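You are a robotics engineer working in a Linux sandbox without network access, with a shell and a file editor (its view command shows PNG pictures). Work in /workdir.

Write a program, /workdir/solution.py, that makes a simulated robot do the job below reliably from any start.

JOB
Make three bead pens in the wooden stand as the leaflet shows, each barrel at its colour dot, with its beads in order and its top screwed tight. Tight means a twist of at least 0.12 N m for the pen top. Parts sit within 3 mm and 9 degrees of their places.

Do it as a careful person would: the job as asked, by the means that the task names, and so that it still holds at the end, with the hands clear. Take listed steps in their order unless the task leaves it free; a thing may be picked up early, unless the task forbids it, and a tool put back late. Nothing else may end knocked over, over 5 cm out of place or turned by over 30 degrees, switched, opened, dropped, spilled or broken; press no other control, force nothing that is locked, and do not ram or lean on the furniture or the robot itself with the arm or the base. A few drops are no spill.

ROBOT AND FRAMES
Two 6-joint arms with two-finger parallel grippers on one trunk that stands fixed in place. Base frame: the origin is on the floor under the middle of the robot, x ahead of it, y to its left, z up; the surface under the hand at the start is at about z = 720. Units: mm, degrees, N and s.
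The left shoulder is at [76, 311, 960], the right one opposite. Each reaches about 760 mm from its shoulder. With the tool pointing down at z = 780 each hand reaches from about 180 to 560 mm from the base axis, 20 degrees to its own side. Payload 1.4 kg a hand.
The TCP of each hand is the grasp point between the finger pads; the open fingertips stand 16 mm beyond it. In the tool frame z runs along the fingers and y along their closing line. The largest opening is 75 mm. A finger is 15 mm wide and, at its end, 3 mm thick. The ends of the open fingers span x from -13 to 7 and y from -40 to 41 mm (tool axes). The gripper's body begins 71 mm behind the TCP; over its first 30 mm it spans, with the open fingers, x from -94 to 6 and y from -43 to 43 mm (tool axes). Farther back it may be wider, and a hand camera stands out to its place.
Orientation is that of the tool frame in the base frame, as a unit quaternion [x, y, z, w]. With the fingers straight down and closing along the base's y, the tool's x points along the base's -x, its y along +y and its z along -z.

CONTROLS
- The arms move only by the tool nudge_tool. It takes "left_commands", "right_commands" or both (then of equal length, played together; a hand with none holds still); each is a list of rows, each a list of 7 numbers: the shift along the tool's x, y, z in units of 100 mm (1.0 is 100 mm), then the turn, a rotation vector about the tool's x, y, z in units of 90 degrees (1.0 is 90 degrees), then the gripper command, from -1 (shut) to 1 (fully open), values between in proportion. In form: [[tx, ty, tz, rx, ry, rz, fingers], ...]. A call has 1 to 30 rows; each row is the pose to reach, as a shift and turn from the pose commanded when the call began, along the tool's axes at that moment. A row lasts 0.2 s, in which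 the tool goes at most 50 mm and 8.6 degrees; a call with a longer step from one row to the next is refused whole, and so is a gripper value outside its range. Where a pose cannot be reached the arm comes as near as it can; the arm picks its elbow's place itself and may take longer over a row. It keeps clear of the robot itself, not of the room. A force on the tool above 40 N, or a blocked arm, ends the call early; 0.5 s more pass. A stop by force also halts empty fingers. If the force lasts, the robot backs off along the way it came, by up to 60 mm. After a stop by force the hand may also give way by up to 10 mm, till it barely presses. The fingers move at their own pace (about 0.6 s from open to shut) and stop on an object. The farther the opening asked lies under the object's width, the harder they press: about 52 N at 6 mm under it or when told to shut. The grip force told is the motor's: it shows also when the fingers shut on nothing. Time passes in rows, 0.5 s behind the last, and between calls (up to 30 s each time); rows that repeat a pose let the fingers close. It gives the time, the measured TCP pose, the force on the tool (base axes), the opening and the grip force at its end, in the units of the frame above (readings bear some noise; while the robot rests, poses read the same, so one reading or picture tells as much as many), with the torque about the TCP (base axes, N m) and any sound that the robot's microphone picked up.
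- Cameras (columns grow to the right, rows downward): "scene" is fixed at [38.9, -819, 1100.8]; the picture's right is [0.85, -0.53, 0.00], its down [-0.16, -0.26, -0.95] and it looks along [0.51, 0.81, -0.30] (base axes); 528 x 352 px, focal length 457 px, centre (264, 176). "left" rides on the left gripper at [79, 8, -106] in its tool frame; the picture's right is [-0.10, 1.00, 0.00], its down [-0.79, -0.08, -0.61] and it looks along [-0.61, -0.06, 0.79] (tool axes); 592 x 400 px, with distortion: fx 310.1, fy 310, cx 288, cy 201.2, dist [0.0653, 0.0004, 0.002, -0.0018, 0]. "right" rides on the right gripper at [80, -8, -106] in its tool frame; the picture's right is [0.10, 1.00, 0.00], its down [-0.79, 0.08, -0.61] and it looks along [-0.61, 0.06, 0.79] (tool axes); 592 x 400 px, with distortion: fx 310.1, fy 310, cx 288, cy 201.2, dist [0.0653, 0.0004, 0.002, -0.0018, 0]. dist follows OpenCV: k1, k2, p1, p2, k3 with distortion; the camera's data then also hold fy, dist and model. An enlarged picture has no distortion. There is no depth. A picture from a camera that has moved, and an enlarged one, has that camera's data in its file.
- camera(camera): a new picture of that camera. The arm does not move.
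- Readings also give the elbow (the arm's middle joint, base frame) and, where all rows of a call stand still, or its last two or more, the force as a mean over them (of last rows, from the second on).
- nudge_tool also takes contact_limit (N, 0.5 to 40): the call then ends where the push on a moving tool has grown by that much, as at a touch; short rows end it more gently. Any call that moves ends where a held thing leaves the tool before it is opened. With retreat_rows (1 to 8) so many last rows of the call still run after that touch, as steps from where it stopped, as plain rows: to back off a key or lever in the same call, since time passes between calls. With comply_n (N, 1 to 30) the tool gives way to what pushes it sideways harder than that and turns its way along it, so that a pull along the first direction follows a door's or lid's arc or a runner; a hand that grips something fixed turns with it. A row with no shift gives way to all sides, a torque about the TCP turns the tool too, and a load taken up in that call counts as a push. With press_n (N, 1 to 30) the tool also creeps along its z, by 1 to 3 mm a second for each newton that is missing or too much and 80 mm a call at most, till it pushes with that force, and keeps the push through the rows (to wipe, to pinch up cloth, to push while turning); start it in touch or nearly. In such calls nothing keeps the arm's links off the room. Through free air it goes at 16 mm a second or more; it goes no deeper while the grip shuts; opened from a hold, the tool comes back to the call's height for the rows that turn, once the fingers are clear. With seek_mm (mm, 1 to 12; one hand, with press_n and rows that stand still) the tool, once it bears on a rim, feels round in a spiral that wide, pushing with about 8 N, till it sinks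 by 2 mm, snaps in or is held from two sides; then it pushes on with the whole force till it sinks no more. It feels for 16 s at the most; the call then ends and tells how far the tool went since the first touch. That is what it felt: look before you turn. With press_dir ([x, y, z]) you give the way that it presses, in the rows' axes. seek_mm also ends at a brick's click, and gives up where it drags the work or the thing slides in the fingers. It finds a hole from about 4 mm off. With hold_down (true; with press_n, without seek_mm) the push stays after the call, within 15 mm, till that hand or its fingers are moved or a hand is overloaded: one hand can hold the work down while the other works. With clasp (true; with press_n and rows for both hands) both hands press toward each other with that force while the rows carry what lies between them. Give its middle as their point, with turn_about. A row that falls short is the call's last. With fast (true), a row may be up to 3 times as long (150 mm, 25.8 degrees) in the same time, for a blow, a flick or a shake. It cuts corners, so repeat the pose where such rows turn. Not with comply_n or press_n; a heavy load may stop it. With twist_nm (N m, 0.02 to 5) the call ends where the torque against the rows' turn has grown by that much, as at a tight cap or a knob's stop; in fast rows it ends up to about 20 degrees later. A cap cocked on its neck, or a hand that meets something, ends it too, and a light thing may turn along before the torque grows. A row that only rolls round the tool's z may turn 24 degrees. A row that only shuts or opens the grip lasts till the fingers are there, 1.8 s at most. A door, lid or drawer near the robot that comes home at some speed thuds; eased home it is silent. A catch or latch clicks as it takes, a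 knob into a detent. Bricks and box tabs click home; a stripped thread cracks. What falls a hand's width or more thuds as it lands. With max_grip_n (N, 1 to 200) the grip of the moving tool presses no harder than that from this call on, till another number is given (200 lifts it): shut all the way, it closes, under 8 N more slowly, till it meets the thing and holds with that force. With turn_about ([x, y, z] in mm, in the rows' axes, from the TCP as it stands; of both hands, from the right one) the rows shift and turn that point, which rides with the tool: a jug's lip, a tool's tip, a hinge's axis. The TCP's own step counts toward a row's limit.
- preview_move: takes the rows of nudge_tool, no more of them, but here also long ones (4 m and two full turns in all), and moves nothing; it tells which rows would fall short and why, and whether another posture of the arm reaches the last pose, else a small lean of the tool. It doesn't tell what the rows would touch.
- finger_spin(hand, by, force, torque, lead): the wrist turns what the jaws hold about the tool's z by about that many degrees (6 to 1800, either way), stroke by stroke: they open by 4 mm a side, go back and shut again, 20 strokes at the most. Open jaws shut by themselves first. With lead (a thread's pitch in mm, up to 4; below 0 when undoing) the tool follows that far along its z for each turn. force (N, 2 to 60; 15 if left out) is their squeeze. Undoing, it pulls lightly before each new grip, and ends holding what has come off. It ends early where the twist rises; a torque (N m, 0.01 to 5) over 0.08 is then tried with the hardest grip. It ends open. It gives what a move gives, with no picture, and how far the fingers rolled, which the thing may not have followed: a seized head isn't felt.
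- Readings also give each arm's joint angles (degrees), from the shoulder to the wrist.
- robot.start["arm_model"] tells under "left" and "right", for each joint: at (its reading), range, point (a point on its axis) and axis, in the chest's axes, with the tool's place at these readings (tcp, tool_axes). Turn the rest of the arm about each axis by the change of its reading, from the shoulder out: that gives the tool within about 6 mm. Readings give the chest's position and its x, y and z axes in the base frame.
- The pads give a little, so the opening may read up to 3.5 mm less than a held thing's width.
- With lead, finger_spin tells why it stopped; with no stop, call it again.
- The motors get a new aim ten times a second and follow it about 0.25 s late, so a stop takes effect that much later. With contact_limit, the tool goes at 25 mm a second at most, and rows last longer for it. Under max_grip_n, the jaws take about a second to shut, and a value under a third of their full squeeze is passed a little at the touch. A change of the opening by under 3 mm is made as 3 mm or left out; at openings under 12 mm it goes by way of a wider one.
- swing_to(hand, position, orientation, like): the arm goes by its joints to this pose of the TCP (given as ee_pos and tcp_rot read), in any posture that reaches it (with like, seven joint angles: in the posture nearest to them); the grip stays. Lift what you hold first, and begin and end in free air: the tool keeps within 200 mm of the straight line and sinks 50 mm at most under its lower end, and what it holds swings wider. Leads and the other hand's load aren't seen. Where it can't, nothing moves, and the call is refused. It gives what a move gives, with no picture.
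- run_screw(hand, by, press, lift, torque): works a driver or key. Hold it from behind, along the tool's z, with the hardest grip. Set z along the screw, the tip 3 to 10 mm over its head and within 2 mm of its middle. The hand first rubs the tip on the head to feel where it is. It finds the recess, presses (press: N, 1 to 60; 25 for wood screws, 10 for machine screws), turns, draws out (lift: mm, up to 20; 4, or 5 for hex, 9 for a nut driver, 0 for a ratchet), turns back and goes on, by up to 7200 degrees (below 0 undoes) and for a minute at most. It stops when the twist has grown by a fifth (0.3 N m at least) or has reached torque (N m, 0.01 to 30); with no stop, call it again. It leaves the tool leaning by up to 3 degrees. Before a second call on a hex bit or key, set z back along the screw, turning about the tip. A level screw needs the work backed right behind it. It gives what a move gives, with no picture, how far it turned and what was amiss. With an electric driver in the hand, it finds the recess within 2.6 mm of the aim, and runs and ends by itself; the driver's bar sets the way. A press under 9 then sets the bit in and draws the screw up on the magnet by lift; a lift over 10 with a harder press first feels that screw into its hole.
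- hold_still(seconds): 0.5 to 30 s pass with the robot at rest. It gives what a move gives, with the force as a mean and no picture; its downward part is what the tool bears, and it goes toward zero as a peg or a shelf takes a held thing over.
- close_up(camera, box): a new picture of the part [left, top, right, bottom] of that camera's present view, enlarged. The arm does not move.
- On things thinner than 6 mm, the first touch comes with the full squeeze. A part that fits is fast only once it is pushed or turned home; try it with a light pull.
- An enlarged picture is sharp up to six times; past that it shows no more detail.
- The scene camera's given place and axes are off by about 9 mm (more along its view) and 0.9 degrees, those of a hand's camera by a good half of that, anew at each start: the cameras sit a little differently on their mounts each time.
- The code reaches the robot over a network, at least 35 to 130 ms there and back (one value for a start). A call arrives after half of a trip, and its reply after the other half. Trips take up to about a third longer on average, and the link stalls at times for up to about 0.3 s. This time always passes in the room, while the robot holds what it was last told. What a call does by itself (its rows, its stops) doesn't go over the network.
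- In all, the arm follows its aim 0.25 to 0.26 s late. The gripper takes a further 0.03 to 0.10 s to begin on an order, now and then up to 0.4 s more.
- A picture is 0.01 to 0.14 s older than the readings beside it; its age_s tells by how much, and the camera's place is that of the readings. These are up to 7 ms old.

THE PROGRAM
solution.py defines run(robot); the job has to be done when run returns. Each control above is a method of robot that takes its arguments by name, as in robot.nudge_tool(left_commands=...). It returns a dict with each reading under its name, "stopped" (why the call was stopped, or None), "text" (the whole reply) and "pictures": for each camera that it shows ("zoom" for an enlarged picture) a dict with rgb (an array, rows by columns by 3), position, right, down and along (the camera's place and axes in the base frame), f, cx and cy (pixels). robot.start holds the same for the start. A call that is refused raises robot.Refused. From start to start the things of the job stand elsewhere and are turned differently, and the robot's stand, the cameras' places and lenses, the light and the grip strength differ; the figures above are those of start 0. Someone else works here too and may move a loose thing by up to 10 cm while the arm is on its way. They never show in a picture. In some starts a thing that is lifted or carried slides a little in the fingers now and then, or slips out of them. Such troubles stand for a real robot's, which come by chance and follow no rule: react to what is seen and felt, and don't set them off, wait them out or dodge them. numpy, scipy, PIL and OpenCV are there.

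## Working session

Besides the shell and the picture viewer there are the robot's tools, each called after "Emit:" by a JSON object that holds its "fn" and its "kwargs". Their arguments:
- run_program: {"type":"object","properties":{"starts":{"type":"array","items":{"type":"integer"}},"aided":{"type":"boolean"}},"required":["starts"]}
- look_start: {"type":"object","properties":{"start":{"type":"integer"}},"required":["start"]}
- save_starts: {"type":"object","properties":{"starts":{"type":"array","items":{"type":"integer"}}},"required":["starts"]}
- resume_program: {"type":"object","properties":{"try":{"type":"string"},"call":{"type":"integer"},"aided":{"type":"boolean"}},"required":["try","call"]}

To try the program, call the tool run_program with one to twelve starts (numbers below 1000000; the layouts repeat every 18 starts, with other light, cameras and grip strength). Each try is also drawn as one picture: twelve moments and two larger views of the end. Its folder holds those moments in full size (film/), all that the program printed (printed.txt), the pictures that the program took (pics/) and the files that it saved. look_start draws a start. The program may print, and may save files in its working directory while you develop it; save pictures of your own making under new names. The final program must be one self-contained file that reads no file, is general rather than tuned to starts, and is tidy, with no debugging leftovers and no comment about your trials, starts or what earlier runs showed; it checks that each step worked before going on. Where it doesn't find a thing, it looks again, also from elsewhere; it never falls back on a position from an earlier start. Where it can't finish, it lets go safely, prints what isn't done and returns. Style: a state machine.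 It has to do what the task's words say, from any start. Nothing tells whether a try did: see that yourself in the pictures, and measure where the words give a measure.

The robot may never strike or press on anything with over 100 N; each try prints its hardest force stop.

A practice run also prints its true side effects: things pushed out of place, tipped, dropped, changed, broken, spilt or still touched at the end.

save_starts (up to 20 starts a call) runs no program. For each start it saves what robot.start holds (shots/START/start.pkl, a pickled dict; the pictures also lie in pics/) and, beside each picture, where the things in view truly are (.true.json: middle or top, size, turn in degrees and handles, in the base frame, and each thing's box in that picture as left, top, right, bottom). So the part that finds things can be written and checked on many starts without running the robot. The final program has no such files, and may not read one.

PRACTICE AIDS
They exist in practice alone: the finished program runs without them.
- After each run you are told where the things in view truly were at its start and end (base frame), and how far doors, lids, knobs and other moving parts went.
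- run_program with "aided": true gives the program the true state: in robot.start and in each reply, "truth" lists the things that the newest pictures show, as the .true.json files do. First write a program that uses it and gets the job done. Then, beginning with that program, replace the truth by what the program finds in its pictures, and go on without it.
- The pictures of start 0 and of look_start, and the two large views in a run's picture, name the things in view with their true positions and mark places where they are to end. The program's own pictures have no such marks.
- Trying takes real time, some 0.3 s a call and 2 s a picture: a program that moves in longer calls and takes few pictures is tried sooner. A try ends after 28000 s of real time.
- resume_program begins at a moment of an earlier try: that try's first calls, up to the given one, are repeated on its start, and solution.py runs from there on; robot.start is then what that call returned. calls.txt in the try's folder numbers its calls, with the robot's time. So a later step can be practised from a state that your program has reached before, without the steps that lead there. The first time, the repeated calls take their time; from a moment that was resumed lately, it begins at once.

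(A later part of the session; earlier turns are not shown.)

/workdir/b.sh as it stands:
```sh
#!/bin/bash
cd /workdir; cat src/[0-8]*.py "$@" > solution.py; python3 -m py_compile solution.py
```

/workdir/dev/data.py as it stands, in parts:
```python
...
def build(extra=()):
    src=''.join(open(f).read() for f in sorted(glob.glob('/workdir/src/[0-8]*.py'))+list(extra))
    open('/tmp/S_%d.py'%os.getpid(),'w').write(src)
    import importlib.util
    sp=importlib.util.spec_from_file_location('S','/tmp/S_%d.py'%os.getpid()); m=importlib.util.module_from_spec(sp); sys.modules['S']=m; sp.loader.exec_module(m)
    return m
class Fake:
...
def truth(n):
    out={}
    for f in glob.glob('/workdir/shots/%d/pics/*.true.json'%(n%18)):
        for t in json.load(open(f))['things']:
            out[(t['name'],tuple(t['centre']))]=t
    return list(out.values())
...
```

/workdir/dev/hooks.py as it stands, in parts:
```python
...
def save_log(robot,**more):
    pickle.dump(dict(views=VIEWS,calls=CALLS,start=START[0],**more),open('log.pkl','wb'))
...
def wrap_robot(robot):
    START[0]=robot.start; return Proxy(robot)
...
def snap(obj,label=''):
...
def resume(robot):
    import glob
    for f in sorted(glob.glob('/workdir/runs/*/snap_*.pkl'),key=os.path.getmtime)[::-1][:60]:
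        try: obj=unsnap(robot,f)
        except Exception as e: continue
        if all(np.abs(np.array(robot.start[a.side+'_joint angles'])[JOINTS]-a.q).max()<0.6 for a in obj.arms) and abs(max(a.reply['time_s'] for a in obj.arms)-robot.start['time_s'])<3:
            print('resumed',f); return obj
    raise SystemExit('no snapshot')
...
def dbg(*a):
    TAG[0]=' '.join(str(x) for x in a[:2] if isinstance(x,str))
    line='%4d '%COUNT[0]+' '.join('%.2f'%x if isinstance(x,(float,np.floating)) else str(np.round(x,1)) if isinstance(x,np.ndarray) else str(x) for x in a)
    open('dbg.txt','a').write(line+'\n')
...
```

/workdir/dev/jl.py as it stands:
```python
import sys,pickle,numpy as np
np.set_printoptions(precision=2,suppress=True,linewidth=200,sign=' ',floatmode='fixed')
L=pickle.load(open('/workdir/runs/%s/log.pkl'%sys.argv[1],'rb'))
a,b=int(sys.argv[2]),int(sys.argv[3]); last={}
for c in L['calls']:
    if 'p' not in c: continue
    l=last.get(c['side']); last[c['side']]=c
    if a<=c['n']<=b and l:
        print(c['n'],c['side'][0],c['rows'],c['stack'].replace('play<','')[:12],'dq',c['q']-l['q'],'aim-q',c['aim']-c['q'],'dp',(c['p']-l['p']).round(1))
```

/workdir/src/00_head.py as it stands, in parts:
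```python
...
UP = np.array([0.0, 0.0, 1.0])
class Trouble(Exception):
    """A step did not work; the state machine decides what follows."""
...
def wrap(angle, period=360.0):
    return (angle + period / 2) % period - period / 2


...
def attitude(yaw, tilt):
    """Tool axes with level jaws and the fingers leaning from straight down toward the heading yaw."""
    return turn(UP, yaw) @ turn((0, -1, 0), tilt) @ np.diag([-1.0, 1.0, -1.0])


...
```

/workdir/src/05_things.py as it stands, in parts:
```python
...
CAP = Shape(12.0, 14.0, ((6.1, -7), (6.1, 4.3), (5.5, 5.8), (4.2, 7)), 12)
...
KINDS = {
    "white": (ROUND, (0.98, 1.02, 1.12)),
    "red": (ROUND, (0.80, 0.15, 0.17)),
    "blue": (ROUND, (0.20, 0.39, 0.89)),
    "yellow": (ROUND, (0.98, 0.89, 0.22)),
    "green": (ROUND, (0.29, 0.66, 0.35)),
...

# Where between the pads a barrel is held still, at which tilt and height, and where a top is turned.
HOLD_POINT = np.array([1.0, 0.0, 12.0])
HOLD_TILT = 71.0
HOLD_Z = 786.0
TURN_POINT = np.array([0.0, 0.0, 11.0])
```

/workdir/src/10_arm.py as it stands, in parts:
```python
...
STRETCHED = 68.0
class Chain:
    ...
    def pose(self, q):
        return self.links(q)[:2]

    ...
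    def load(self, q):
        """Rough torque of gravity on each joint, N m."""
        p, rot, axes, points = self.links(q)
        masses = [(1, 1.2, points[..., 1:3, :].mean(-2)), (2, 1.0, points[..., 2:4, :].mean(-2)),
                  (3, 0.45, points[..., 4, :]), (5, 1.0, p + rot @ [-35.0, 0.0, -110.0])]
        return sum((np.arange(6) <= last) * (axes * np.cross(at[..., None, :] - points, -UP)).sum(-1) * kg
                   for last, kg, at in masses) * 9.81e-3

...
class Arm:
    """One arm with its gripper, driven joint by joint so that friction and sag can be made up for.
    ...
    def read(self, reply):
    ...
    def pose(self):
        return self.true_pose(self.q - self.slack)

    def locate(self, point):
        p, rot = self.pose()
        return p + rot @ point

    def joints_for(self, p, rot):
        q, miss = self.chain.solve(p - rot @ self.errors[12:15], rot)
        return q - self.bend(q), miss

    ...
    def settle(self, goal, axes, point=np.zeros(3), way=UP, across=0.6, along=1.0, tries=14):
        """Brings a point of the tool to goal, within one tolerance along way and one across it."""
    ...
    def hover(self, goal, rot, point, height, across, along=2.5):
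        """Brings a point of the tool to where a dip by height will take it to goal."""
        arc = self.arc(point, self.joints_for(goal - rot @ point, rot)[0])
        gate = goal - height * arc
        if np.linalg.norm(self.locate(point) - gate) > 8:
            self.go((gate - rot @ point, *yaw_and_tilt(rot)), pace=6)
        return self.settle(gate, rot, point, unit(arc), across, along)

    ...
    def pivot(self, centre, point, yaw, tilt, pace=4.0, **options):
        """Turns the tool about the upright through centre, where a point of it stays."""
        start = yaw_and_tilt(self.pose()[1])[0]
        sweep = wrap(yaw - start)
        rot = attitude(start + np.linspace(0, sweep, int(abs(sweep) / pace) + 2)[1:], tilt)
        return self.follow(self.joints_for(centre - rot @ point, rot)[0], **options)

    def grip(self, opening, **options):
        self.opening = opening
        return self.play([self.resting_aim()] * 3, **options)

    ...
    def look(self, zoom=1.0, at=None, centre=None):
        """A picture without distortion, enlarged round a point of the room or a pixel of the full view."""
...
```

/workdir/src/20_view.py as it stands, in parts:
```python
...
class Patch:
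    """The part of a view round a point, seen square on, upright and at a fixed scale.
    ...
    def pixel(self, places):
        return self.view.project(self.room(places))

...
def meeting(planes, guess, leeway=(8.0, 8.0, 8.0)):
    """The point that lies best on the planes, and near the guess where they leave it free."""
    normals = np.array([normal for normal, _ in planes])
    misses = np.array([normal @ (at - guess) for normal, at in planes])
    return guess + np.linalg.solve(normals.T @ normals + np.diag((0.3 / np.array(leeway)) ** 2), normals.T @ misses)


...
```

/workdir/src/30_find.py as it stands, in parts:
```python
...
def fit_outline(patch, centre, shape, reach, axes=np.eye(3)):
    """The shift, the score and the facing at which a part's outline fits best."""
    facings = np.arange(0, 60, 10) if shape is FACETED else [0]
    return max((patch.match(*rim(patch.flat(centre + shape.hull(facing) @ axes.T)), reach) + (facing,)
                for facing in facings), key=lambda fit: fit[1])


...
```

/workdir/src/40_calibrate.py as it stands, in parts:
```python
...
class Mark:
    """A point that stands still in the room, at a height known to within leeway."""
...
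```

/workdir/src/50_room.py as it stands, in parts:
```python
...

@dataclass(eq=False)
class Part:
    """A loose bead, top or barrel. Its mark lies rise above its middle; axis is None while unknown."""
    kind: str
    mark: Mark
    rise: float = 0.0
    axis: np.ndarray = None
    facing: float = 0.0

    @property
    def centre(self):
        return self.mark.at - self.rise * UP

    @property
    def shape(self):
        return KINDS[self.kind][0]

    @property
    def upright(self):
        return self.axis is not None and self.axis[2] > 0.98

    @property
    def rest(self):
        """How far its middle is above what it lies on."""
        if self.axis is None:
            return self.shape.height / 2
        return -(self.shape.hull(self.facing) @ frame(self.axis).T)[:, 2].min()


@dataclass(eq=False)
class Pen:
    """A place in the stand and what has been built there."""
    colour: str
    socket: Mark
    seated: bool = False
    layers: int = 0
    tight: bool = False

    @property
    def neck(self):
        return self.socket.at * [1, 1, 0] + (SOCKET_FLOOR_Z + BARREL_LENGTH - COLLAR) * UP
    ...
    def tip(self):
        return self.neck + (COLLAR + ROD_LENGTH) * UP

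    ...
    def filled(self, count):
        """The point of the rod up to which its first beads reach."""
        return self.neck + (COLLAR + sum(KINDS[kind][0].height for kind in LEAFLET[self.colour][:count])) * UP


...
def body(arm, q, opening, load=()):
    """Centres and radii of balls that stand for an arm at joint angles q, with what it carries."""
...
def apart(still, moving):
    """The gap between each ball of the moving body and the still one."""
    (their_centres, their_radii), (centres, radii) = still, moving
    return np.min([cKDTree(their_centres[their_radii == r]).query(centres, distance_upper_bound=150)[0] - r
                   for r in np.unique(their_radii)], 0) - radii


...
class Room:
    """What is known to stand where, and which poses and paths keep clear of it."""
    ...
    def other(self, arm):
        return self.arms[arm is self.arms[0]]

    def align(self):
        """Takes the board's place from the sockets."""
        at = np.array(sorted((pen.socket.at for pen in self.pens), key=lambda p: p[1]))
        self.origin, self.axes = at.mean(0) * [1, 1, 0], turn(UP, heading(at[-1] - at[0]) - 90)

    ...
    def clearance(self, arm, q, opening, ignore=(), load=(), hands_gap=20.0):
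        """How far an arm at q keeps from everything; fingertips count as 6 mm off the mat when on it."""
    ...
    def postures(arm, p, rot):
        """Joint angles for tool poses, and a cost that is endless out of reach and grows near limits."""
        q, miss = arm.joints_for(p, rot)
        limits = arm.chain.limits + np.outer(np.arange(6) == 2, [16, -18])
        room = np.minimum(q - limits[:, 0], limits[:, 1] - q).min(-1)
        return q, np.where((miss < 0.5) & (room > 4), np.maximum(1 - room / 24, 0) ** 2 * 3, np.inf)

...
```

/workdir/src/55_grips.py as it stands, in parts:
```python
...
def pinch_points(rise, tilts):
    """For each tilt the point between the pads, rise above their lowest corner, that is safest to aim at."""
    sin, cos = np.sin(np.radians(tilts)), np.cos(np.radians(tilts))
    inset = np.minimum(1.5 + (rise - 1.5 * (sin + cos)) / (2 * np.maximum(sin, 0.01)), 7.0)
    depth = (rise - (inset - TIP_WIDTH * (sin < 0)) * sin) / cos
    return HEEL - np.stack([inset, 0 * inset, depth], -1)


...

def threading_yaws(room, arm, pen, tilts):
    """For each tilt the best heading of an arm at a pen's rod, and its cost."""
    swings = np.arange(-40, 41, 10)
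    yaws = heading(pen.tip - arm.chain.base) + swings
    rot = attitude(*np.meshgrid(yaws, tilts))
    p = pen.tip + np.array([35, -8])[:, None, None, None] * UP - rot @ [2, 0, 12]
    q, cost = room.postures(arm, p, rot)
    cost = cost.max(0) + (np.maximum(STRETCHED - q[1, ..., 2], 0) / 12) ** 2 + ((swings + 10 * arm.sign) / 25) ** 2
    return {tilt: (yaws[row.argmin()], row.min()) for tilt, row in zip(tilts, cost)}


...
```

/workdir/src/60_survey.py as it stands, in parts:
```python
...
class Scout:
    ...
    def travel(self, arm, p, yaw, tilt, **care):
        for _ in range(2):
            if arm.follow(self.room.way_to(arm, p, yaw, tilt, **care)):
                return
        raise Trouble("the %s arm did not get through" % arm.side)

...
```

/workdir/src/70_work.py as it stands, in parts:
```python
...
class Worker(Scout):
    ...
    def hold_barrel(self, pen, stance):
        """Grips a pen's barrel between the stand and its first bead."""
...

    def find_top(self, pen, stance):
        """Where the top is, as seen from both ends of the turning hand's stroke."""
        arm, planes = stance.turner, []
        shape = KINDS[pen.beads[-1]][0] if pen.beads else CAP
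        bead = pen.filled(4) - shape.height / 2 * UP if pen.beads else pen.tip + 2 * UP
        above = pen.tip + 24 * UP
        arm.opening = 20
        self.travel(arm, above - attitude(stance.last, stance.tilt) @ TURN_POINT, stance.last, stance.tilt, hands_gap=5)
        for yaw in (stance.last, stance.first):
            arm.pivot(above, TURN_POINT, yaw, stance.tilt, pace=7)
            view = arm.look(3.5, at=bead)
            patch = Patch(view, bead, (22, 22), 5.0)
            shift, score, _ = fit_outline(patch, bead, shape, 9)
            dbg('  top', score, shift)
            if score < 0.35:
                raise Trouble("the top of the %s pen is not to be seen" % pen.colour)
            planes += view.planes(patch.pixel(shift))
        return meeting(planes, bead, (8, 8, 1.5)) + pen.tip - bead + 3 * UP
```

```bash
cd /workdir; python3 - <<'E'
import pickle
for run in ('028_start0','029_start0'):
  L=pickle.load(open('/workdir/runs/%s/log.pkl'%run,'rb'))
  for c in L['calls']:
    if c['name']=='close_up' and c['n']>245:
        print(c['n'],[(t['centre'],t['foot_top_z'],t['tilt'],t['yaw']) for t in c['truth'] or [] if t['name']=='pen top' and t['centre'][2]>800])
E
python3 dev/jl.py 029_start0 289 320
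```

```text
252 [([516.0, 19.0, 884.0], [877.0, 890.0], 1, 173.0)]
253 [([516.0, 19.0, 884.0], [877.0, 890.0], 1, 173.0)]
257 [([515.0, 20.0, 874.0], [868.0, 881.0], 0, 173.0)]
258 [([515.0, 20.0, 874.0], [868.0, 881.0], 0, 173.0)]
265 [([515.0, 20.0, 874.0], [868.0, 881.0], 0, 173.0)]
266 [([515.0, 20.0, 874.0], [868.0, 881.0], 0, 173.0)]
273 [([514.0, 19.0, 874.0], [868.0, 881.0], 1, 172.0)]
275 [([514.0, 19.0, 874.0], [868.0, 881.0], 1, 172.0)]
291 [([514.0, 19.0, 874.0], [868.0, 881.0], 0, 143.0)]
301 [([514.0, 19.0, 874.0], [868.0, 881.0], 1, 113.0)]
309 [([514.0, 18.0, 874.0], [867.0, 881.0], 1, 84.0)]
315 [([514.0, 18.0, 874.0], [867.0, 881.0], 1, 53.0)]
334 [([514.0, 18.0, 874.0], [867.0, 881.0], 1, 24.0)]
347 [([514.0, 18.0, 874.0], [867.0, 881.0], 1, -5.0)]
365 [([514.0, 18.0, 874.0], [867.0, 881.0], 1, -35.0)]
378 [([514.0, 18.0, 874.0], [867.0, 881.0], 1, -65.0)]
389 [([514.0, 17.0, 874.0], [867.0, 881.0], 1, -95.0)]
397 [([514.0, 17.0, 874.0], [867.0, 881.0], 1, -125.0)]
403 [([514.0, 17.0, 874.0], [867.0, 881.0], 1, -155.0)]
409 [([514.0, 17.0, 874.0], [867.0, 881.0], 1, 176.0)]
419 [([514.0, 17.0, 874.0], [867.0, 881.0], 1, 146.0)]
425 [([514.0, 17.0, 874.0], [867.0, 881.0], 1, 116.0)]
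438 [([514.0, 17.0, 874.0], [867.0, 881.0], 1, 86.0)]
457 [([514.0, 17.0, 874.0], [867.0, 881.0], 1, 57.0)]
289 r 3 grip<run<<mo dq [ 0.11  0.04 -0.03 -0.15  0.04 -0.01] aim-q [ 0.00 -0.25 -0.11 -0.32 -0.05  0.02] dp [ 0.50  0.30  0.10]
290 r 10 follow<pivot dq [  2.61 -17.75  34.55 -35.03  13.48  34.82] aim-q [ 0.33 -1.87  1.13 -1.96  0.84  0.62] dp [-3.10  0.00  0.70]
292 r 3 grip<run<<mo dq [-0.02  0.06  0.07 -0.75  0.11 -0.00] aim-q [ 0.16 -1.01  0.31 -0.36  0.05  0.09] dp [ 2.30  1.00  0.80]
293 r 7 follow<pivot dq [ -2.51  17.81 -36.61  36.64 -13.81 -35.03] aim-q [-0.39  0.74  0.77 -0.04 -0.47 -0.43] dp [ 2.10  3.70  7.60]
294 r 6 trim<settle< dq [-0.02  0.48 -1.17  1.38  1.28 -0.09] aim-q [-0.06 -0.41  1.95 -1.08  0.58 -0.09] dp [ 0.10 -3.60 -0.80]
295 r 6 trim<settle< dq [ 0.01  1.56 -1.62  0.69  0.32  0.00] aim-q [-0.07 -0.81  2.41 -1.72  0.01 -0.09] dp [ 1.20 -0.30 -6.90]
296 r 6 trim<settle< dq [ 0.07 -0.07 -1.02  0.84 -0.10 -0.01] aim-q [-0.14 -0.75  1.61 -0.84 -0.05 -0.08] dp [ 0.10  0.10  4.60]
297 r 3 trim<settle< dq [ 0.13  0.00  0.46 -0.11 -0.13  0.03] aim-q [-0.21 -0.51  0.54 -0.70 -0.04 -0.11] dp [-1.20 -0.30 -1.90]
298 r 3 trim<settle< dq [-0.16  0.07  0.76 -0.03 -0.06  0.00] aim-q [-0.05 -0.43 -0.13 -0.84 -0.03 -0.11] dp [-2.30 -1.00 -3.80]
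299 r 3 grip<run<<mo dq [-0.01 -0.02 -1.29  0.63 -0.32 -0.02] aim-q [-0.03 -0.51  1.82 -1.64  0.28 -0.09] dp [ 1.20  1.60  6.20]
300 r 10 follow<pivot dq [  2.45 -20.67  40.83 -39.82  12.49  35.19] aim-q [ 0.39 -1.34  1.36 -1.85  1.29  0.68] dp [-2.70 -0.40  0.20]
302 r 3 grip<run<<mo dq [ 0.05 -0.02  0.05 -0.14  0.34  0.06] aim-q [ 0.10 -0.96  0.84 -1.28  0.11  0.14] dp [ 0.60 -0.20 -0.20]
303 r 7 follow<pivot dq [ -2.46  18.34 -36.08  35.52 -13.74 -34.82] aim-q [-0.47  0.88  0.45  0.50 -0.29 -0.65] dp [ 3.60  5.10  1.70]
304 r 6 trim<settle< dq [-0.02  0.19  1.87  0.47  1.81 -0.10] aim-q [-0.09 -0.18 -1.05  0.04  0.46 -0.08] dp [ -4.80  -7.90 -13.30]
305 r 3 trim<settle< dq [-0.05 -1.11  0.60 -1.00 -0.30 -0.02] aim-q [-0.04  0.68 -0.11  0.23  0.47 -0.06] dp [ 2.60  1.40  7.20]
306 r 3 trim<settle< dq [ 0.01 -0.01  0.27 -0.03 -0.30 -0.01] aim-q [-0.06 -0.04  0.38 -0.55  0.54 -0.05] dp [-1.20  0.30 -0.90]
307 r 3 grip<run<<mo dq [ 0.02 -0.06  0.07 -0.22  0.15 -0.07] aim-q [-0.07 -0.13  0.33 -0.33  0.22  0.02] dp [ 0.70  0.30  0.30]
308 r 10 follow<pivot dq [  2.45 -16.96  33.38 -34.61  12.34  35.10] aim-q [ 0.36 -1.38  1.06 -1.53  1.08  0.58] dp [-2.20 -0.20  0.60]
310 r 3 grip<run<<mo dq [-0.02  0.05  0.26 -0.45  0.11 -0.01] aim-q [ 0.12 -0.81  0.44 -0.56  0.34  0.18] dp [ 0.60 -0.00 -0.90]
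311 r 8 follow<pivot dq [ -2.50  18.39 -37.07  37.54 -13.09 -35.08] aim-q [-0.45  0.65  0.91 -0.64 -0.96 -0.49] dp [ 1.60  1.30  3.50]
312 r 3 trim<settle< dq [ 0.04  0.37 -0.13 -0.03  0.42 -0.10] aim-q [-0.18 -0.33  1.15 -0.84 -0.31 -0.05] dp [ 0.50 -0.60 -3.10]
313 r 3 grip<run<<mo dq [ 0.03 -0.03  0.06 -0.06  0.07  0.02] aim-q [-0.17 -0.30  0.86 -0.77 -0.21 -0.06] dp [ 0.20 -0.10 -0.10]
314 r 10 follow<pivot dq [  2.42 -18.79  37.06 -37.25  12.30  34.96] aim-q [ 0.38 -1.30  1.02 -1.37  1.26  0.82] dp [-2.80 -0.40 -0.00]
316 r 3 grip<run<<mo dq [-0.04  0.01  0.30 -0.37  0.30  0.20] aim-q [ 0.14 -0.69  0.55 -0.71  0.15  0.07] dp [ 0.40 -0.60 -1.40]
317 r 8 follow<pivot dq [ -2.47  18.65 -36.95  37.43 -13.29 -34.92] aim-q [-0.46  0.50  0.84 -0.58 -0.87 -0.57] dp [ 1.10  1.90  1.20]
318 r 6 trim<settle< dq [ 0.04 -0.06  0.83 -0.62  0.96 -0.07] aim-q [-0.19 -0.06  0.01 -0.23  0.37 -0.03] dp [ 0.80 -2.10 -4.40]
319 r 3 trim<settle< dq [ 0.01 -0.20  0.23 -0.06 -0.47  0.00] aim-q [-0.16 -0.11  0.30 -0.73  0.47 -0.04] dp [-0.80  0.60  0.90]
320 r 3 trim<settle< dq [-0.03 -0.05 -0.02 -0.15 -0.01  0.01] aim-q [-0.12 -0.17  0.23 -0.68  0.24 -0.05] dp [ 0.60  0.30  0.60]
```

```bash
cd /workdir; cat > dev/st1.py <<'E'
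import sys; sys.path.insert(0,'/workdir/dev')
from data import *
S=build()
np.set_printoptions(precision=0,suppress=True,linewidth=250)
L=pickle.load(open('/workdir/runs/029_start0/log.pkl','rb'))
st=L['start']
for pic in st['pictures'].values():
    if pic['rgb'] is None: pic['rgb']=np.zeros((400,592,3),np.uint8)
robot=Fake(st); arms=[S.Arm(robot,h) for h in('left','right')]
room=S.Room(arms); x,y,k=float(sys.argv[1]),float(sys.argv[2]),int(sys.argv[3])
room.pens=[S.Pen(c,S.Mark([x,y+(1-i)*70,765],1),True,5) for i,c in enumerate(S.LEAFLET)]; room.align()
pen=room.pens[k]
for hi in (0,1):
  holder=arms[hi]; turner=arms[1-hi]
  yaws=-holder.sign*np.arange(-30,121,10.0); rot=S.attitude(yaws,S.HOLD_TILT)
  q,cost=room.postures(holder,pen.waist-rot@S.HOLD_POINT,rot); gaps=room.clearance(holder,q,24,[pen],hands_gap=-np.inf)
  print(holder.side,'yaws',yaws,'\ncost',cost*10,'\ngaps',gaps,'\nelbow',q[:,2])
  sweep,tilts=turner.sign*-np.arange(-60,131,10.0),np.arange(0,71,10.0)
  rot=S.attitude(*np.meshgrid(sweep,tilts))
  turning,strain=room.postures(turner,pen.tip+3*S.UP-rot@S.TURN_POINT,rot)
  cl=room.clearance(turner,turning,22,[pen],hands_gap=-np.inf)
  print('sweep',sweep); print('elbow\n',np.where(np.isfinite(strain),turning[...,2],-1)); print('room\n',np.where(np.isfinite(strain),cl,-1))
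  for kk in np.flatnonzero(np.isfinite(cost)&(gaps>3))[-1:]:
    g=S.apart(S.body(holder,q[kk],10),S.body(turner,turning,20)).min(-1)
    print('apart at',yaws[kk],'\n',np.where(np.isfinite(strain),g,-99))
E
python3 dev/st1.py 515 -50 0
```

```text
left yaws [  30.   20.   10.   -0.  -10.  -20.  -30.  -40.  -50.  -60.  -70.  -80.  -90. -100. -110. -120.] 
cost [ 1.  0.  0.  0.  0.  0.  0.  0.  0.  0.  0.  0.  0.  2. inf inf] 
gaps [8. 8. 8. 8. 8. 8. 8. 6. 5. 8. 8. 8. 8. 8. 9. 7.] 
elbow [ 84.  99. 108. 115. 120. 123. 124. 123. 121. 117. 111. 102.  89.  67.  20.  27.]
sweep [-60. -50. -40. -30. -20. -10.   0.  10.  20.  30.  40.  50.  60.  70.  80.  90. 100. 110. 120. 130.]
elbow
 [[ -1.  -1.  -1.  -1.  -1.  -1.  -1.  -1.  -1.  -1.  -1.  -1.  -1.  -1.  -1.  -1.  -1.  -1.  -1.  -1.]
 [ -1.  -1.  -1.  -1.  -1.  -1.  -1.  -1.  -1.  -1.  -1.  -1.  -1.  -1.  -1.  -1.  -1.  -1.  -1.  -1.]
 [ -1.  -1.  -1.  -1.  -1.  -1.  -1.  -1.  -1.  -1.  -1.  -1.  -1.  -1.  -1.  -1.  -1.  -1.  -1.  -1.]
 [ -1.  -1.  -1.  -1.  24.  41.  49.  55.  58.  60.  60.  58.  55.  50.  41.  25.  -1.  -1.  -1.  -1.]
 [ -1.  -1.  -1.  27.  50.  62.  70.  75.  79.  80.  80.  79.  75.  70.  62.  50.  28.  -1.  -1.  -1.]
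 [ -1.  -1.  -1.  44.  64.  76.  84.  90.  94.  96.  96.  94.  90.  85.  76.  64.  45.  -1.  -1.  -1.]
 [ -1.  -1.  -1.  54.  75.  87.  96. 102. 106. 108. 108. 106. 102.  96.  88.  75.  55.  -1.  -1.  -1.]
 [ -1.  -1.  -1.  63.  84.  97. 105. 111. 115. 117. 117. 115. 112. 106.  97.  85.  64.  -1.  -1.  -1.]]
room
 [[ -1.  -1.  -1.  -1.  -1.  -1.  -1.  -1.  -1.  -1.  -1.  -1.  -1.  -1.  -1.  -1.  -1.  -1.  -1.  -1.]
 [ -1.  -1.  -1.  -1.  -1.  -1.  -1.  -1.  -1.  -1.  -1.  -1.  -1.  -1.  -1.  -1.  -1.  -1.  -1.  -1.]
 [ -1.  -1.  -1.  -1.  -1.  -1.  -1.  -1.  -1.  -1.  -1.  -1.  -1.  -1.  -1.  -1.  -1.  -1.  -1.  -1.]
 [ -1.  -1.  -1.  -1.  43.  44.  43.  39.  36.  33.  33.  34.  37.  41.  44.  46.  -1.  -1.  -1.  -1.]
 [ -1.  -1.  -1.  43.  43.  44.  43.  38.  34.  30.  28.  28.  30.  34.  24.  22.  24.  -1.  -1.  -1.]
 [ -1.  -1.  -1.  45.  44.  44.  43.  37.  32.  26.  22.  21.  23.  25.   4.  -0.   4.  -1.  -1.  -1.]
 [ -1.  -1.  -1.  45.  45.  45.  43.  37.  30.  23.  17.  13.  14.  17.   0.  -6.   0.  -1.  -1.  -1.]
 [ -1.  -1.  -1.  45.  45.  45.  43.  37.  29.  21.  12.   5.   5.   6.  -3. -11.  -3.  -1.  -1.  -1.]]
apart at -100.0 
 [[-99. -99. -99. -99. -99. -99. -99. -99. -99. -99. -99. -99. -99. -99. -99. -99. -99. -99. -99. -99.]
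 [-99. -99. -99. -99. -99. -99. -99. -99. -99. -99. -99. -99. -99. -99. -99. -99. -99. -99. -99. -99.]
 [-99. -99. -99. -99. -99. -99. -99. -99. -99. -99. -99. -99. -99. -99. -99. -99. -99. -99. -99. -99.]
 [-99. -99. -99. -99.   6.   6.  10.   9.   9.   9.   9.  10.  13.  15.  17.  15. -99. -99. -99. -99.]
 [-99. -99. -99.   4.   2.   6.   9.  11.  11.  11.  12.  14.  16.  18.  20.  18.  16. -99. -99. -99.]
 [-99. -99. -99.   3.   3.   2.   8.  13.  13.  13.  14.  15.  17.  19.  21.  19.  17. -99. -99. -99.]
 [-99. -99. -99.  -1.   2.   6.   8.  13.  13.  13.  14.  15.  17.  19.  21.  19.  17. -99. -99. -99.]
 [-99. -99. -99.  -5.   3.   2.   8.  13.  13.  13.  14.  16.  18.  20.  21.  20.  18. -99. -99. -99.]]
right yaws [-30. -20. -10.   0.  10.  20.  30.  40.  50.  60.  70.  80.  90. 100. 110. 120.] 
cost [ 1.  0.  0.  0.  0.  0.  0.  0.  0.  0.  0.  0.  0.  1. inf inf] 
gaps [  8.   8.   8.   8.   8.   8.   8.   3.  -5. -11. -17. -23. -31. -23. -17. -22.] 
elbow [ 68.  87.  99. 107. 112. 116. 118. 118. 116. 112. 107.  99.  88.  68.  14.  10.]
sweep [  60.   50.   40.   30.   20.   10.   -0.  -10.  -20.  -30.  -40.  -50.  -60.  -70.  -80.  -90. -100. -110. -120. -130.]
elbow
 [[ -1.  -1.  -1.  -1.  -1.  -1.  -1.  -1.  -1.  -1.  -1.  -1.  -1.  -1.  -1.  -1.  -1.  -1.  -1.  -1.]
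 [ -1.  -1.  -1.  -1.  -1.  -1.  -1.  -1.  -1.  -1.  -1.  -1.  -1.  -1.  -1.  -1.  -1.  -1.  -1.  -1.]
 [ -1.  -1.  -1.  -1.  -1.  32.  37.  41.  43.  44.  43.  42.  39.  34.  25.  -1.  -1.  -1.  -1.  -1.]
 [ -1.  -1.  -1.  40.  51.  58.  64.  67.  69.  70.  70.  68.  65.  60.  53.  44.  27.  -1.  -1.  -1.]
 [ -1.  -1.  34.  54.  66.  74.  81.  85.  87.  88.  88.  86.  82.  77.  69.  58.  42.  -1.  -1.  -1.]
 [ -1.  -1.  43.  64.  77.  87.  94.  99. 102. 103. 102. 100.  96.  90.  81.  69.  51.  -1.  -1.  -1.]
 [ -1.  -1.  48.  72.  87.  98. 105. 110. 113. 115. 114. 111. 107. 100.  91.  78.  58.  -1.  -1.  -1.]
 [ -1.  -1.  51.  80.  96. 107. 114. 119. 122. 123. 123. 120. 116. 109. 100.  86.  63.  -1.  -1.  -1.]]
room
 [[-1. -1. -1. -1. -1. -1. -1. -1. -1. -1. -1. -1. -1. -1. -1. -1. -1. -1. -1. -1.]
 [-1. -1. -1. -1. -1. -1. -1. -1. -1. -1. -1. -1. -1. -1. -1. -1. -1. -1. -1. -1.]
 [-1. -1. -1. -1. -1. 40. 43. 43. 42. 40. 39. 39. 40. 43. 46. -1. -1. -1. -1. -1.]
 [-1. -1. -1. 34. 36. 39. 43. 44. 43. 42. 42. 43. 45. 47. 50. 52. 50. -1. -1. -1.]
 [-1. -1. 28. 30. 34. 38. 43. 44. 43. 43. 44. 45. 47. 50. 52. 54. 52. -1. -1. -1.]
 [-1. -1. 22. 26. 32. 37. 43. 44. 44. 45. 45. 46. 48. 50. 52. 54. 52. -1. -1. -1.]
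 [-1. -1. 17. 23. 30. 37. 43. 45. 45. 45. 46. 47. 48. 50. 53. 55. 53. -1. -1. -1.]
 [-1. -1. 12. 21. 29. 37. 43. 45. 45. 45. 46. 47. 49. 51. 53. 55. 53. -1. -1. -1.]]
apart at 40.0 
 [[-99. -99. -99. -99. -99. -99. -99. -99. -99. -99. -99. -99. -99. -99. -99. -99. -99. -99. -99. -99.]
 [-99. -99. -99. -99. -99. -99. -99. -99. -99. -99. -99. -99. -99. -99. -99. -99. -99. -99. -99. -99.]
 [-99. -99. -99. -99. -99.   9.   5.   3.   5.   4.   7.   8.   9.   8.   7. -99. -99. -99. -99. -99.]
 [-99. -99. -99. -32. -13.   6.   2.   4.   1.   4.   6.   6.  10.   9.   9.   9.   9. -99. -99. -99.]
 [-99. -99. -49. -39. -14.   3.   3.   3.   4.   4.   2.   6.   9.  11.  11.  11.  12. -99. -99. -99.]
 [-99. -99. -43. -31.  -8.  -1.  -4.   1.   0.   3.   3.   2.   8.  13.  13.  13.  14. -99. -99. -99.]
 [-99. -99. -49. -26.  -8.  -9. -11.  -5.  -9.  -1.   2.   6.   8.  13.  13.  13.  14. -99. -99. -99.]
 [-99. -99. -49. -27. -13. -16. -13.  -9. -10.  -0.   3.   2.   8.  13.  13.  13.  14. -99. -99. -99.]]
```

```bash
cd /workdir; python3 - <<'E'
import re
s=open('src/55_grips.py').read()
i=s.index('@dataclass\nclass Stance')
s=s[:i]+'''@dataclass
class Stance:
    """How one hand holds a barrel still while the other turns the top from one heading to another."""
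    holder: Arm
    yaw: float
    turner: Arm
    tilt: float
    first: float
    last: float

    @property
    def point(self):
        return pinch_points(TURN_RISE, self.tilt)


def stances(room, pen):
    """The ways to screw a pen's top, the best first."""
    found = []
    for holder in room.arms:
        turner = room.other(holder)
        yaws = -holder.sign * np.arange(-30, 101, 10.0)
        rot = attitude(yaws, HOLD_TILT)
        q, cost = room.postures(holder, pen.waist - rot @ HOLD_POINT, rot)
        gaps = room.clearance(holder, q, 24, [pen], hands_gap=-np.inf)
        cost = cost + stretch(q) + np.where(gaps > 3, np.maximum(8 - gaps, 0), np.inf)
        sweep, tilts = np.arange(-130, 131, 10.0), np.arange(0, 61, 5.0)
        rot = attitude(*np.meshgrid(sweep, tilts))
        reach = (rot @ pinch_points(TURN_RISE, tilts)[:, None, :, None])[..., 0]
        turning, strain = room.postures(turner, pen.crown - reach, rot)
        strain += stretch(turning) + np.maximum(14 - room.clearance(turner, turning, 22, [pen], hands_gap=-np.inf), 0)
        usable = strain < 12
        for k in np.flatnonzero(np.isfinite(cost)):
            gaps = np.full(strain.shape, -np.inf)
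            gaps[usable] = apart(body(holder, q[k], 10), body(turner, turning[usable], 22)).min(-1)
            for count in range(4, 11):
                windows = np.lib.stride_tricks.sliding_window_view(np.minimum(gaps, 11) - strain, count, 1)
                merit = windows.min(-1) + 6 * np.log(count - 1) - cost[k] - tilts[:, None] / 30
                row, column = np.unravel_index(merit.argmax(), merit.shape)
                found.append((merit[row, column], Stance(holder, yaws[k], turner, tilts[row],
                                                         sweep[column + count - 1], sweep[column])))
    dbg('merit', max(m for m, _ in found))
    return [stance for merit, stance in sorted(found, key=lambda pair: -pair[0]) if merit > 0]
'''
s=s.replace('''def threading_yaws(''','''def stretch(q):
    """A cost for postures in which the arm is too straight to be moved finely."""
    return (np.maximum(STRETCHED - q[..., 2], 0) / 12) ** 2


def threading_yaws(''')
s=s.replace("(np.maximum(STRETCHED - q[1, ..., 2], 0) / 12) ** 2 + ((swings","stretch(q[1]) + ((swings")
open('src/55_grips.py','w').write(s)
s=open('src/05_things.py').read()
s=s.replace('''# Where between the pads a barrel is held still, at which tilt and height, and where a top is turned.''','''# Where between the pads a barrel is held still, and at which tilt and height.''')
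s=s.replace('''TURN_POINT = np.array([0.0, 0.0, 11.0])''','''
# How far below a top's middle the fingers reach when they turn it.
TURN_RISE = 4.0''')
open('src/05_things.py','w').write(s)
s=open('src/50_room.py').read()
s=s.replace('''    @property
    def beads(self):''','''    @property
    def crown(self):
        """The middle of its top."""
        return self.filled(4) + (CAP.height / 2 + 0.5) * UP

    @property
    def beads(self):''')
open('src/50_room.py','w').write(s)
E
cat > dev/st2.py <<'E'
import sys; sys.path.insert(0,'/workdir/dev')
from data import *
S=build(); M=[0]
S.dbg=lambda *a: M.__setitem__(0,a[1])
L=pickle.load(open('/workdir/runs/029_start0/log.pkl','rb'))
st=L['start']
for pic in st['pictures'].values():
    if pic['rgb'] is None: pic['rgb']=np.zeros((400,592,3),np.uint8)
robot=Fake(st); arms=[S.Arm(robot,h) for h in('left','right')]
room=S.Room(arms)
import time
for x in (365,465,515,565):
  for y in (-100,0,50):
    room.pens=[S.Pen(c,S.Mark([x,y+(1-i)*70,765],1),True,5) for i,c in enumerate(S.LEAFLET)]; room.align()
    out=[]
    t=time.time()
    for pen in room.pens:
        a=S.stances(room,pen); a=a[0] if a else None
        out.append('%s %4d t%2d %4d..%4d m%4.1f'%(a.holder.side[0],a.yaw,a.tilt,a.first,a.last,M[0]) if a else 'none %.1f'%M[0])
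    print(x,y,' | '.join(out),'%.1fs'%(time.time()-t))
E
python3 dev/st2.py; python3 - <<'E'
import sys; sys.path.insert(0,'/workdir/dev')
from data import *
for n in range(18):
    T=truth(n); print(n,[t['centre'][:2] for t in T if 'stand' in t['name']][:1],end='; ')
E
```

```text
365 -100 l  -10 t 0   30.. -50 m23.3 | l    0 t 0   40.. -40 m23.5 | l  -10 t 0   30.. -50 m23.5 7.1s
365 0 r   20 t 0   60.. -20 m23.5 | l    0 t 5   40.. -40 m23.2 | l  -20 t 0   20.. -60 m23.5 7.5s
365 50 r    0 t 0   40.. -40 m23.5 | r   10 t 0   50.. -30 m23.4 | l    0 t 5   40.. -40 m23.2 7.3s
465 -100 l  -90 t40  110..  20 m22.2 | l  -30 t 5   10.. -70 m21.9 | l  -30 t 5   10.. -70 m23.2 6.4s
465 0 l -100 t40   90..  10 m21.2 | l  -30 t20   90..   0 m16.0 | r  100 t40  -10.. -90 m21.2 6.6s
465 50 r  -10 t 5   30.. -50 m22.7 | r  -20 t10   20.. -60 m19.3 | r  100 t40  -10..-100 m22.0 6.6s
515 -100 l -100 t40   90..  10 m21.4 | l   10 t15   50.. -20 m17.3 | l  -10 t10   30.. -50 m19.6 5.1s
515 0 l -100 t45   80..  10 m20.0 | r   30 t45  -10..-100 m14.6 | r  100 t45  -10.. -80 m20.0 5.2s
515 50 l  -90 t55   70..  20 m18.6 | r   30 t30    0.. -90 m14.8 | r  100 t45  -10.. -80 m20.9 5.0s
565 -100 l  -90 t45   70..  20 m19.0 | l  -30 t45   90..   0 m13.9 | l  -30 t40   90..   0 m14.3 4.0s
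565 0 l  -90 t55   70..  20 m18.5 | l  -30 t45   80..   0 m13.2 | r   90 t60  -20.. -70 m18.5 4.1s
565 50 l  -90 t60   70..  20 m17.4 | r   30 t45    0.. -90 m13.7 | r   90 t50  -20.. -70 m18.9 4.0s
0 []; 1 []; 2 []; 3 []; 4 []; 5 []; 6 []; 7 []; 8 []; 9 []; 10 []; 11 []; 12 []; 13 []; 14 []; 15 []; 16 []; 17 []; 
```

```bash
cd /workdir; python3 - <<'E'
s=open('src/55_grips.py').read()
old=s[s.index("            for count in range(4, 11):"):]
new='''            costs = strain + (np.maximum(12 - gaps, 0) / 3) ** 2 + cost[k] + tilts[:, None] / 30
            for count in range(4, 11):
                total = np.lib.stride_tricks.sliding_window_view(costs, count, 1).max(-1) - 4 * np.log((count - 1) / 9)
                row, column = np.unravel_index(total.argmin(), total.shape)
                found.append((total[row, column], Stance(holder, yaws[k], turner, tilts[row],
                                                         sweep[column + count - 1], sweep[column])))
    dbg('merit', min(m for m, _ in found))
    return [stance for total, stance in sorted(found, key=lambda pair: pair[0]) if total < 30]
'''
s=s.replace(old,new)
open('src/55_grips.py','w').write(s)
s=open('dev/st2.py').read()
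s=s.replace("a.first,a.last,M[0]) if a","a.first,a.last,M[0])+gap(room,pen,a) if a")
s=s.replace("import time","""import time
def gap(room,pen,a):
    rot=S.attitude(a.yaw,S.HOLD_TILT); q=a.holder.joints_for(pen.waist-rot@S.HOLD_POINT,rot)[0]
    rot=S.attitude(np.linspace(a.first,a.last,10),a.tilt); t=a.turner.joints_for(pen.crown-rot@a.point,rot)[0]
    return ' g%2d e%d'%(S.apart(S.body(a.holder,q,10),S.body(a.turner,t,22)).min(),t[:,2].min())""")
open('dev/st2.py','w').write(s)
E
python3 dev/st2.py; python3 - <<'E'
import sys; sys.path.insert(0,'/workdir/dev')
from data import *
for n in range(18):
    T=truth(n); print(n,[(t['name'],t['centre'][:2]) for t in T if not any(w in t['name'] for w in('bead','top','barrel'))][:2],end='; ')
E
```

```text
365 -100 l    0 t 0   40.. -50 m 0.6 g 9 e67 | l  -20 t 0   20.. -60 m 0.5 g11 e84 | l  -30 t 0   10.. -70 m 0.5 g11 e95 6.3s
365 0 r   20 t 0   60.. -20 m 0.5 g11 e78 | l    0 t 5   40.. -40 m 0.8 g10 e67 | l  -20 t 0   20.. -60 m 0.5 g11 e78 7.3s
365 50 r   30 t 0   70.. -10 m 0.5 g11 e88 | r   10 t 0   50.. -30 m 0.6 g11 e72 | l    0 t 0   40.. -50 m 0.6 g 9 e63 7.3s
465 -100 l -100 t40  100..  10 m 1.7 g10 e71 | l   10 t10   50.. -30 m 1.8 g 8 e65 | l    0 t 5   40.. -40 m 0.8 g10 e68 6.2s
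465 0 l -100 t40   90..  10 m 2.4 g10 e62 | l  -30 t40  110..  70 m 6.1 g 8 e53 | r  100 t40  -10.. -90 m 2.4 g10 e62 6.5s
465 50 r  -10 t 5   30.. -50 m 1.3 g10 e59 | r  -10 t15   20.. -50 m 3.5 g 7 e60 | r  100 t40  -10..-100 m 1.8 g10 e63 6.4s
515 -100 l -100 t40   90..  10 m 2.4 g10 e59 | l   10 t15   50.. -20 m 5.1 g 7 e49 | l  -10 t10   30.. -50 m 3.4 g 8 e54 5.1s
515 0 l -100 t45   70..  10 m 3.7 g11 e67 | l  -30 t55  100..  70 m 7.9 g 8 e52 | r  100 t45  -10.. -70 m 3.7 g11 e66 4.9s
515 50 r  -10 t15   20.. -50 m 4.4 g 7 e54 | r   30 t55  -70..-100 m 7.9 g 8 e55 | r  100 t45  -10.. -80 m 2.8 g11 e68 4.9s
565 -100 l  -90 t45   70..  20 m 4.0 g11 e64 | l  -30 t35   80..  50 m10.5 g 5 e45 | r   80 t60  -30.. -60 m 8.8 g11 e50 4.1s
565 0 l  -90 t55   70..  20 m 4.5 g11 e63 | r   30 t45  -10.. -80 m11.8 g 2 e45 | r   90 t60  -20.. -70 m 4.5 g11 e70 4.0s
565 50 l  -90 t60   70..  20 m 5.6 g11 e59 | r   30 t45  -10.. -90 m11.2 g 2 e32 | r   90 t50  -20.. -70 m 4.1 g11 e64 4.3s
0 []; 1 []; 2 []; 3 []; 4 []; 5 []; 6 []; 7 []; 8 []; 9 []; 10 []; 11 []; 12 []; 13 []; 14 []; 15 []; 16 []; 17 []; 
```

```bash
cd /workdir; ls runs | tr '\n' ' '; python3 - <<'E'
import sys; sys.path.insert(0,'/workdir/dev')
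from data import *
for n in range(18):
    T=truth(n); b=[t['centre'][:2] for t in T if 'barrel' in t['name']]
    print(n,np.mean(b,0)-[80,-270] if b else None,len(b),[t['centre'] for t in T if 'top' in t['name']],[(t['name'][:5],t['centre'],t['tilt']) for t in T if t['tilt']>10])
E
```

```text
002_start1 003_start0 004_start0 005_start0 006_start0 007_start0 008_start0 008_start8 009_start0 009_start1 009_start4 009_start8 010_start0 010_start1 010_start2 011_start0 011_start13 011_start15 011_start16 011_start17 011_start2 011_start3 011_start5 011_start9 012_start15 012_start3 012_start6 013_start3 014_start3 015_start3 016_start3 017_start0 017_start15 018_start0 019_start11 020_start11 021_start11 022_start11 023_start11 024_start15 025_start15 026_start15 027_start0 028_start0 029_start0 0 [515. -50.] 3 [[435.0, 0.0, 733.0]] []
1 [415. -50.] 3 [[324.0, -15.0, 733.0], [264.0, -56.0, 733.0]] []
2 [415. -50.] 3 [[248.0, 78.0, 726.0], [301.0, -23.0, 733.0]] [('facet', [239.0, -282.0, 728.0], 129), ('pen t', [248.0, 78.0, 726.0], 90)]
3 [365. -50.] 3 [[275.0, 39.0, 733.0], [214.0, -42.0, 733.0], [293.0, -171.0, 733.0]] []
4 [415.  50.] 3 [[266.0, 175.0, 733.0]] []
5 [415.   0.] 3 [[247.0, 125.0, 727.0]] []
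6 [415.  50.] 3 [[325.0, 120.0, 733.0]] [('round', [238.0, -286.0, 727.0], 76)]
7 [415.   0.] 3 [[267.0, 91.0, 733.0], [258.0, 23.0, 733.0], [304.0, -106.0, 733.0]] []
8 [415. 100.] 3 [[296.0, 191.0, 733.0]] []
9 [515. 100.] 3 [[346.0, 147.0, 726.0]] [('pen t', [346.0, 147.0, 726.0], 86)]
10 [515. 100.] 3 [[393.0, 193.0, 733.0]] []
11 [365.  50.] 3 [[289.0, 127.0, 733.0], [227.0, 108.0, 733.0], [276.0, 6.0, 733.0]] []
12 [515.   0.] 3 [[342.0, 124.0, 727.0]] []
13 [365. 100.] 3 [[198.0, 186.0, 727.0], [292.0, 149.0, 733.0]] []
14 [465. -50.] 3 [[318.0, 46.0, 733.0]] []
15 [565.  50.] 3 [[421.0, 86.0, 733.0]] []
16 [ 515. -100.] 3 [[345.0, -73.0, 726.0]] [('pen t', [345.0, -73.0, 726.0], 90)]
17 [465.  50.] 3 [[294.0, 81.0, 727.0]] []
```

```bash
cd /workdir; python3 - <<'E'
s=open('src/70_work.py').read()
i=s.index('    def find_top(')
s=s[:i]+'''    def find_top(self, pen, stance):
        """Where the top's middle is, by the bead under it as seen from both ends of the turning hand's stroke."""
        arm, planes = stance.turner, []
        shape = KINDS[pen.beads[-1]][0]
        bead, above = pen.filled(4) - shape.height / 2 * UP, pen.crown + 22 * UP
        arm.opening = TURN_OPENING
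        self.travel(arm, above - attitude(stance.last, stance.tilt) @ stance.point, stance.last, stance.tilt, hands_gap=5)
        for yaw in (stance.last, stance.first):
            arm.pivot(above, stance.point, yaw, stance.tilt, pace=7)
            view = arm.look(3.5, at=bead)
            patch = Patch(view, bead, (22, 22), 5.0)
            shift, score, _ = fit_outline(patch, bead, shape, 9)
            dbg('  top', score, shift)
            if score < 0.35:
                raise Trouble("the top of the %s pen is not to be seen" % pen.colour)
            planes += view.planes(patch.pixel(shift))
        return meeting(planes, bead, (8, 8, 1.5)) + pen.crown - bead
'''
open('src/70_work.py','w').write(s)
s=open('src/05_things.py').read()
s=s.replace('''# How far below a top's middle the fingers reach when they turn it.
TURN_RISE = 4.0''','''# How far below a top's middle the fingers reach when they turn it, and how wide they open to go back.
TURN_RISE = 4.0
TURN_OPENING = 21.0''')
open('src/05_things.py','w').write(s)
E
cat > dev/r1.py <<'E'
def st(arm,pen,*tag):
    v=arm.look(4,at=pen.tip-20*UP); T=CALLS[-1]['truth'] or []
    c=[t for t in T if np.linalg.norm(np.array(t['centre'])[:2]-pen.tip[:2])<15 and ('top' in t['name'] or 'barrel' in t['name'])]
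    dbg('st',[(t['name'][4],t['centre'],t['foot_top_z'],t['yaw']) for t in c],*tag)
    return [t['yaw'] for t in c if 'top' in t['name']][0]
def run(robot):
    robot=wrap_robot(robot); s=resume(robot)
    try:
        pen=s.room.pens[0]; a=stances(s.room,pen)[0]; dbg('stance',a.holder.side,a.yaw,a.tilt,a.first,a.last)
        s.hold_barrel(pen,a)
        c=s.find_top(pen,a); arm=a.turner; dbg('top',c-pen.crown)
        s.keep=(a,c); rot=attitude(a.first,a.tilt)
        arm.hover(c,rot,a.point,0,1.0,1.5)
        bias=np.zeros(3); last=None; slips=0
        def M(): return arm.torque[2]+np.cross(arm.pose()[0]-c,arm.force)[2]/1000
        for k in range(30):
            miss=arm.locate(a.point)-c
            if k: bias-=0.6*miss
            ok=arm.settle(c,rot,a.point,across=2.0,along=1.8)
            if k%4==0: snap(s)
            arm.grip(0,max_grip_n=25)
            m0=M(); w=arm.width; m1=arm.locate(a.point)-c
            done=arm.pivot(c,a.point,a.last,a.tilt); r=arm.reply
            y=st(arm,pen,k,miss,m1,w,arm.locate(a.point)-c,'M',m0,M(),arm.torque[2],'H',r[a.holder.side+'_ft_torque'][2],'F',arm.force,arm.width,done,[l[:80] for l in r['text'].split('\n') if not l.startswith(('left','right','chest','time'))])
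            if last is not None and abs(wrap(y-last))<20: slips+=1
            last=y
            if slips>=3: break
            arm.grip(TURN_OPENING)
            arm.pivot(c+bias,a.point,a.first,a.tilt,pace=6)
        snap(s)
    finally:
        save_log(robot)
E
./b.sh dev/hooks.py dev/r1.py
```

```text
(no output)
```

Emit:
{"fn": "resume_program", "kwargs": {"try": "028_start0", "call": 261, "aided": true}}

```text
start 0: the program ran to its end; ended at 725 s after 168 calls; force stops 0; side effects: bp pink is still touched; bp top0 is still touched; picture: runs/030_start0/film.png
truly, at the start (base frame, mm): pen barrel middle [595.0, -370.0, 796.0], turned -90.0 degrees; round bead middle [465.0, 195.0, 733.0], turned -90.0 degrees; faceted bead middle [428.0, -328.0, 733.0], turned 148.0 degrees; flat bead middle [405.0, 250.0, 730.0], turned -90.0 degrees; round bead middle [540.0, 159.0, 733.0], turned -65.0 degrees; pen barrel middle [595.0, -270.0, 796.0], turned -90.0 degrees; round bead middle [375.0, -276.0, 733.0], turned -122.0 degrees; flat bead middle [427.0, 107.0, 730.0], turned 34.0 degrees; round bead middle [575.0, 245.0, 733.0], turned -3.0 degrees; faceted bead middle [488.0, 84.0, 733.0], turned -115.0 degrees; pen barrel middle [595.0, -320.0, 796.0], turned -90.0 degrees; faceted bead middle [434.0, 198.0, 733.0], turned -176.0 degrees; round bead middle [525.0, 195.0, 733.0], turned -90.0 degrees; round bead middle [442.0, -445.0, 733.0], turned -83.0 degrees; flat bead middle [473.0, 233.0, 730.0], turned 78.0 degrees; pen top middle [435.0, 0.0, 733.0], turned 177.0 degrees
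truly, at the end (base frame, mm): pen barrel middle [516.0, 20.0, 802.0], turned -71.0 degrees; round bead middle [516.0, 20.0, 823.0], turned -114.0 degrees; faceted bead middle [516.0, 20.0, 837.0], turned -163.0 degrees; flat bead middle [405.0, 250.0, 730.0], turned -90.0 degrees; round bead middle [516.0, 20.0, 859.0], turned -107.0 degrees; pen barrel middle [516.0, -50.0, 802.0], turned -43.0 degrees; round bead middle [375.0, -276.0, 733.0], turned -122.0 degrees; flat bead middle [516.0, 20.0, 848.0], turned 22.0 degrees; round bead middle [575.0, 245.0, 733.0], turned -3.0 degrees; faceted bead middle [488.0, 84.0, 733.0], turned -115.0 degrees; pen barrel middle [517.0, -121.0, 802.0], turned -67.0 degrees; faceted bead middle [442.0, 275.0, 733.0], turned -178.0 degrees; round bead middle [525.0, 195.0, 733.0], turned -90.0 degrees; round bead middle [442.0, -445.0, 733.0], turned -83.0 degrees; flat bead middle [473.0, 233.0, 730.0], turned 78.0 degrees; pen top middle [515.0, 20.0, 873.0], turned 147.0 degrees
resumed /workdir/runs/028_start0/snap_262.pkl
```

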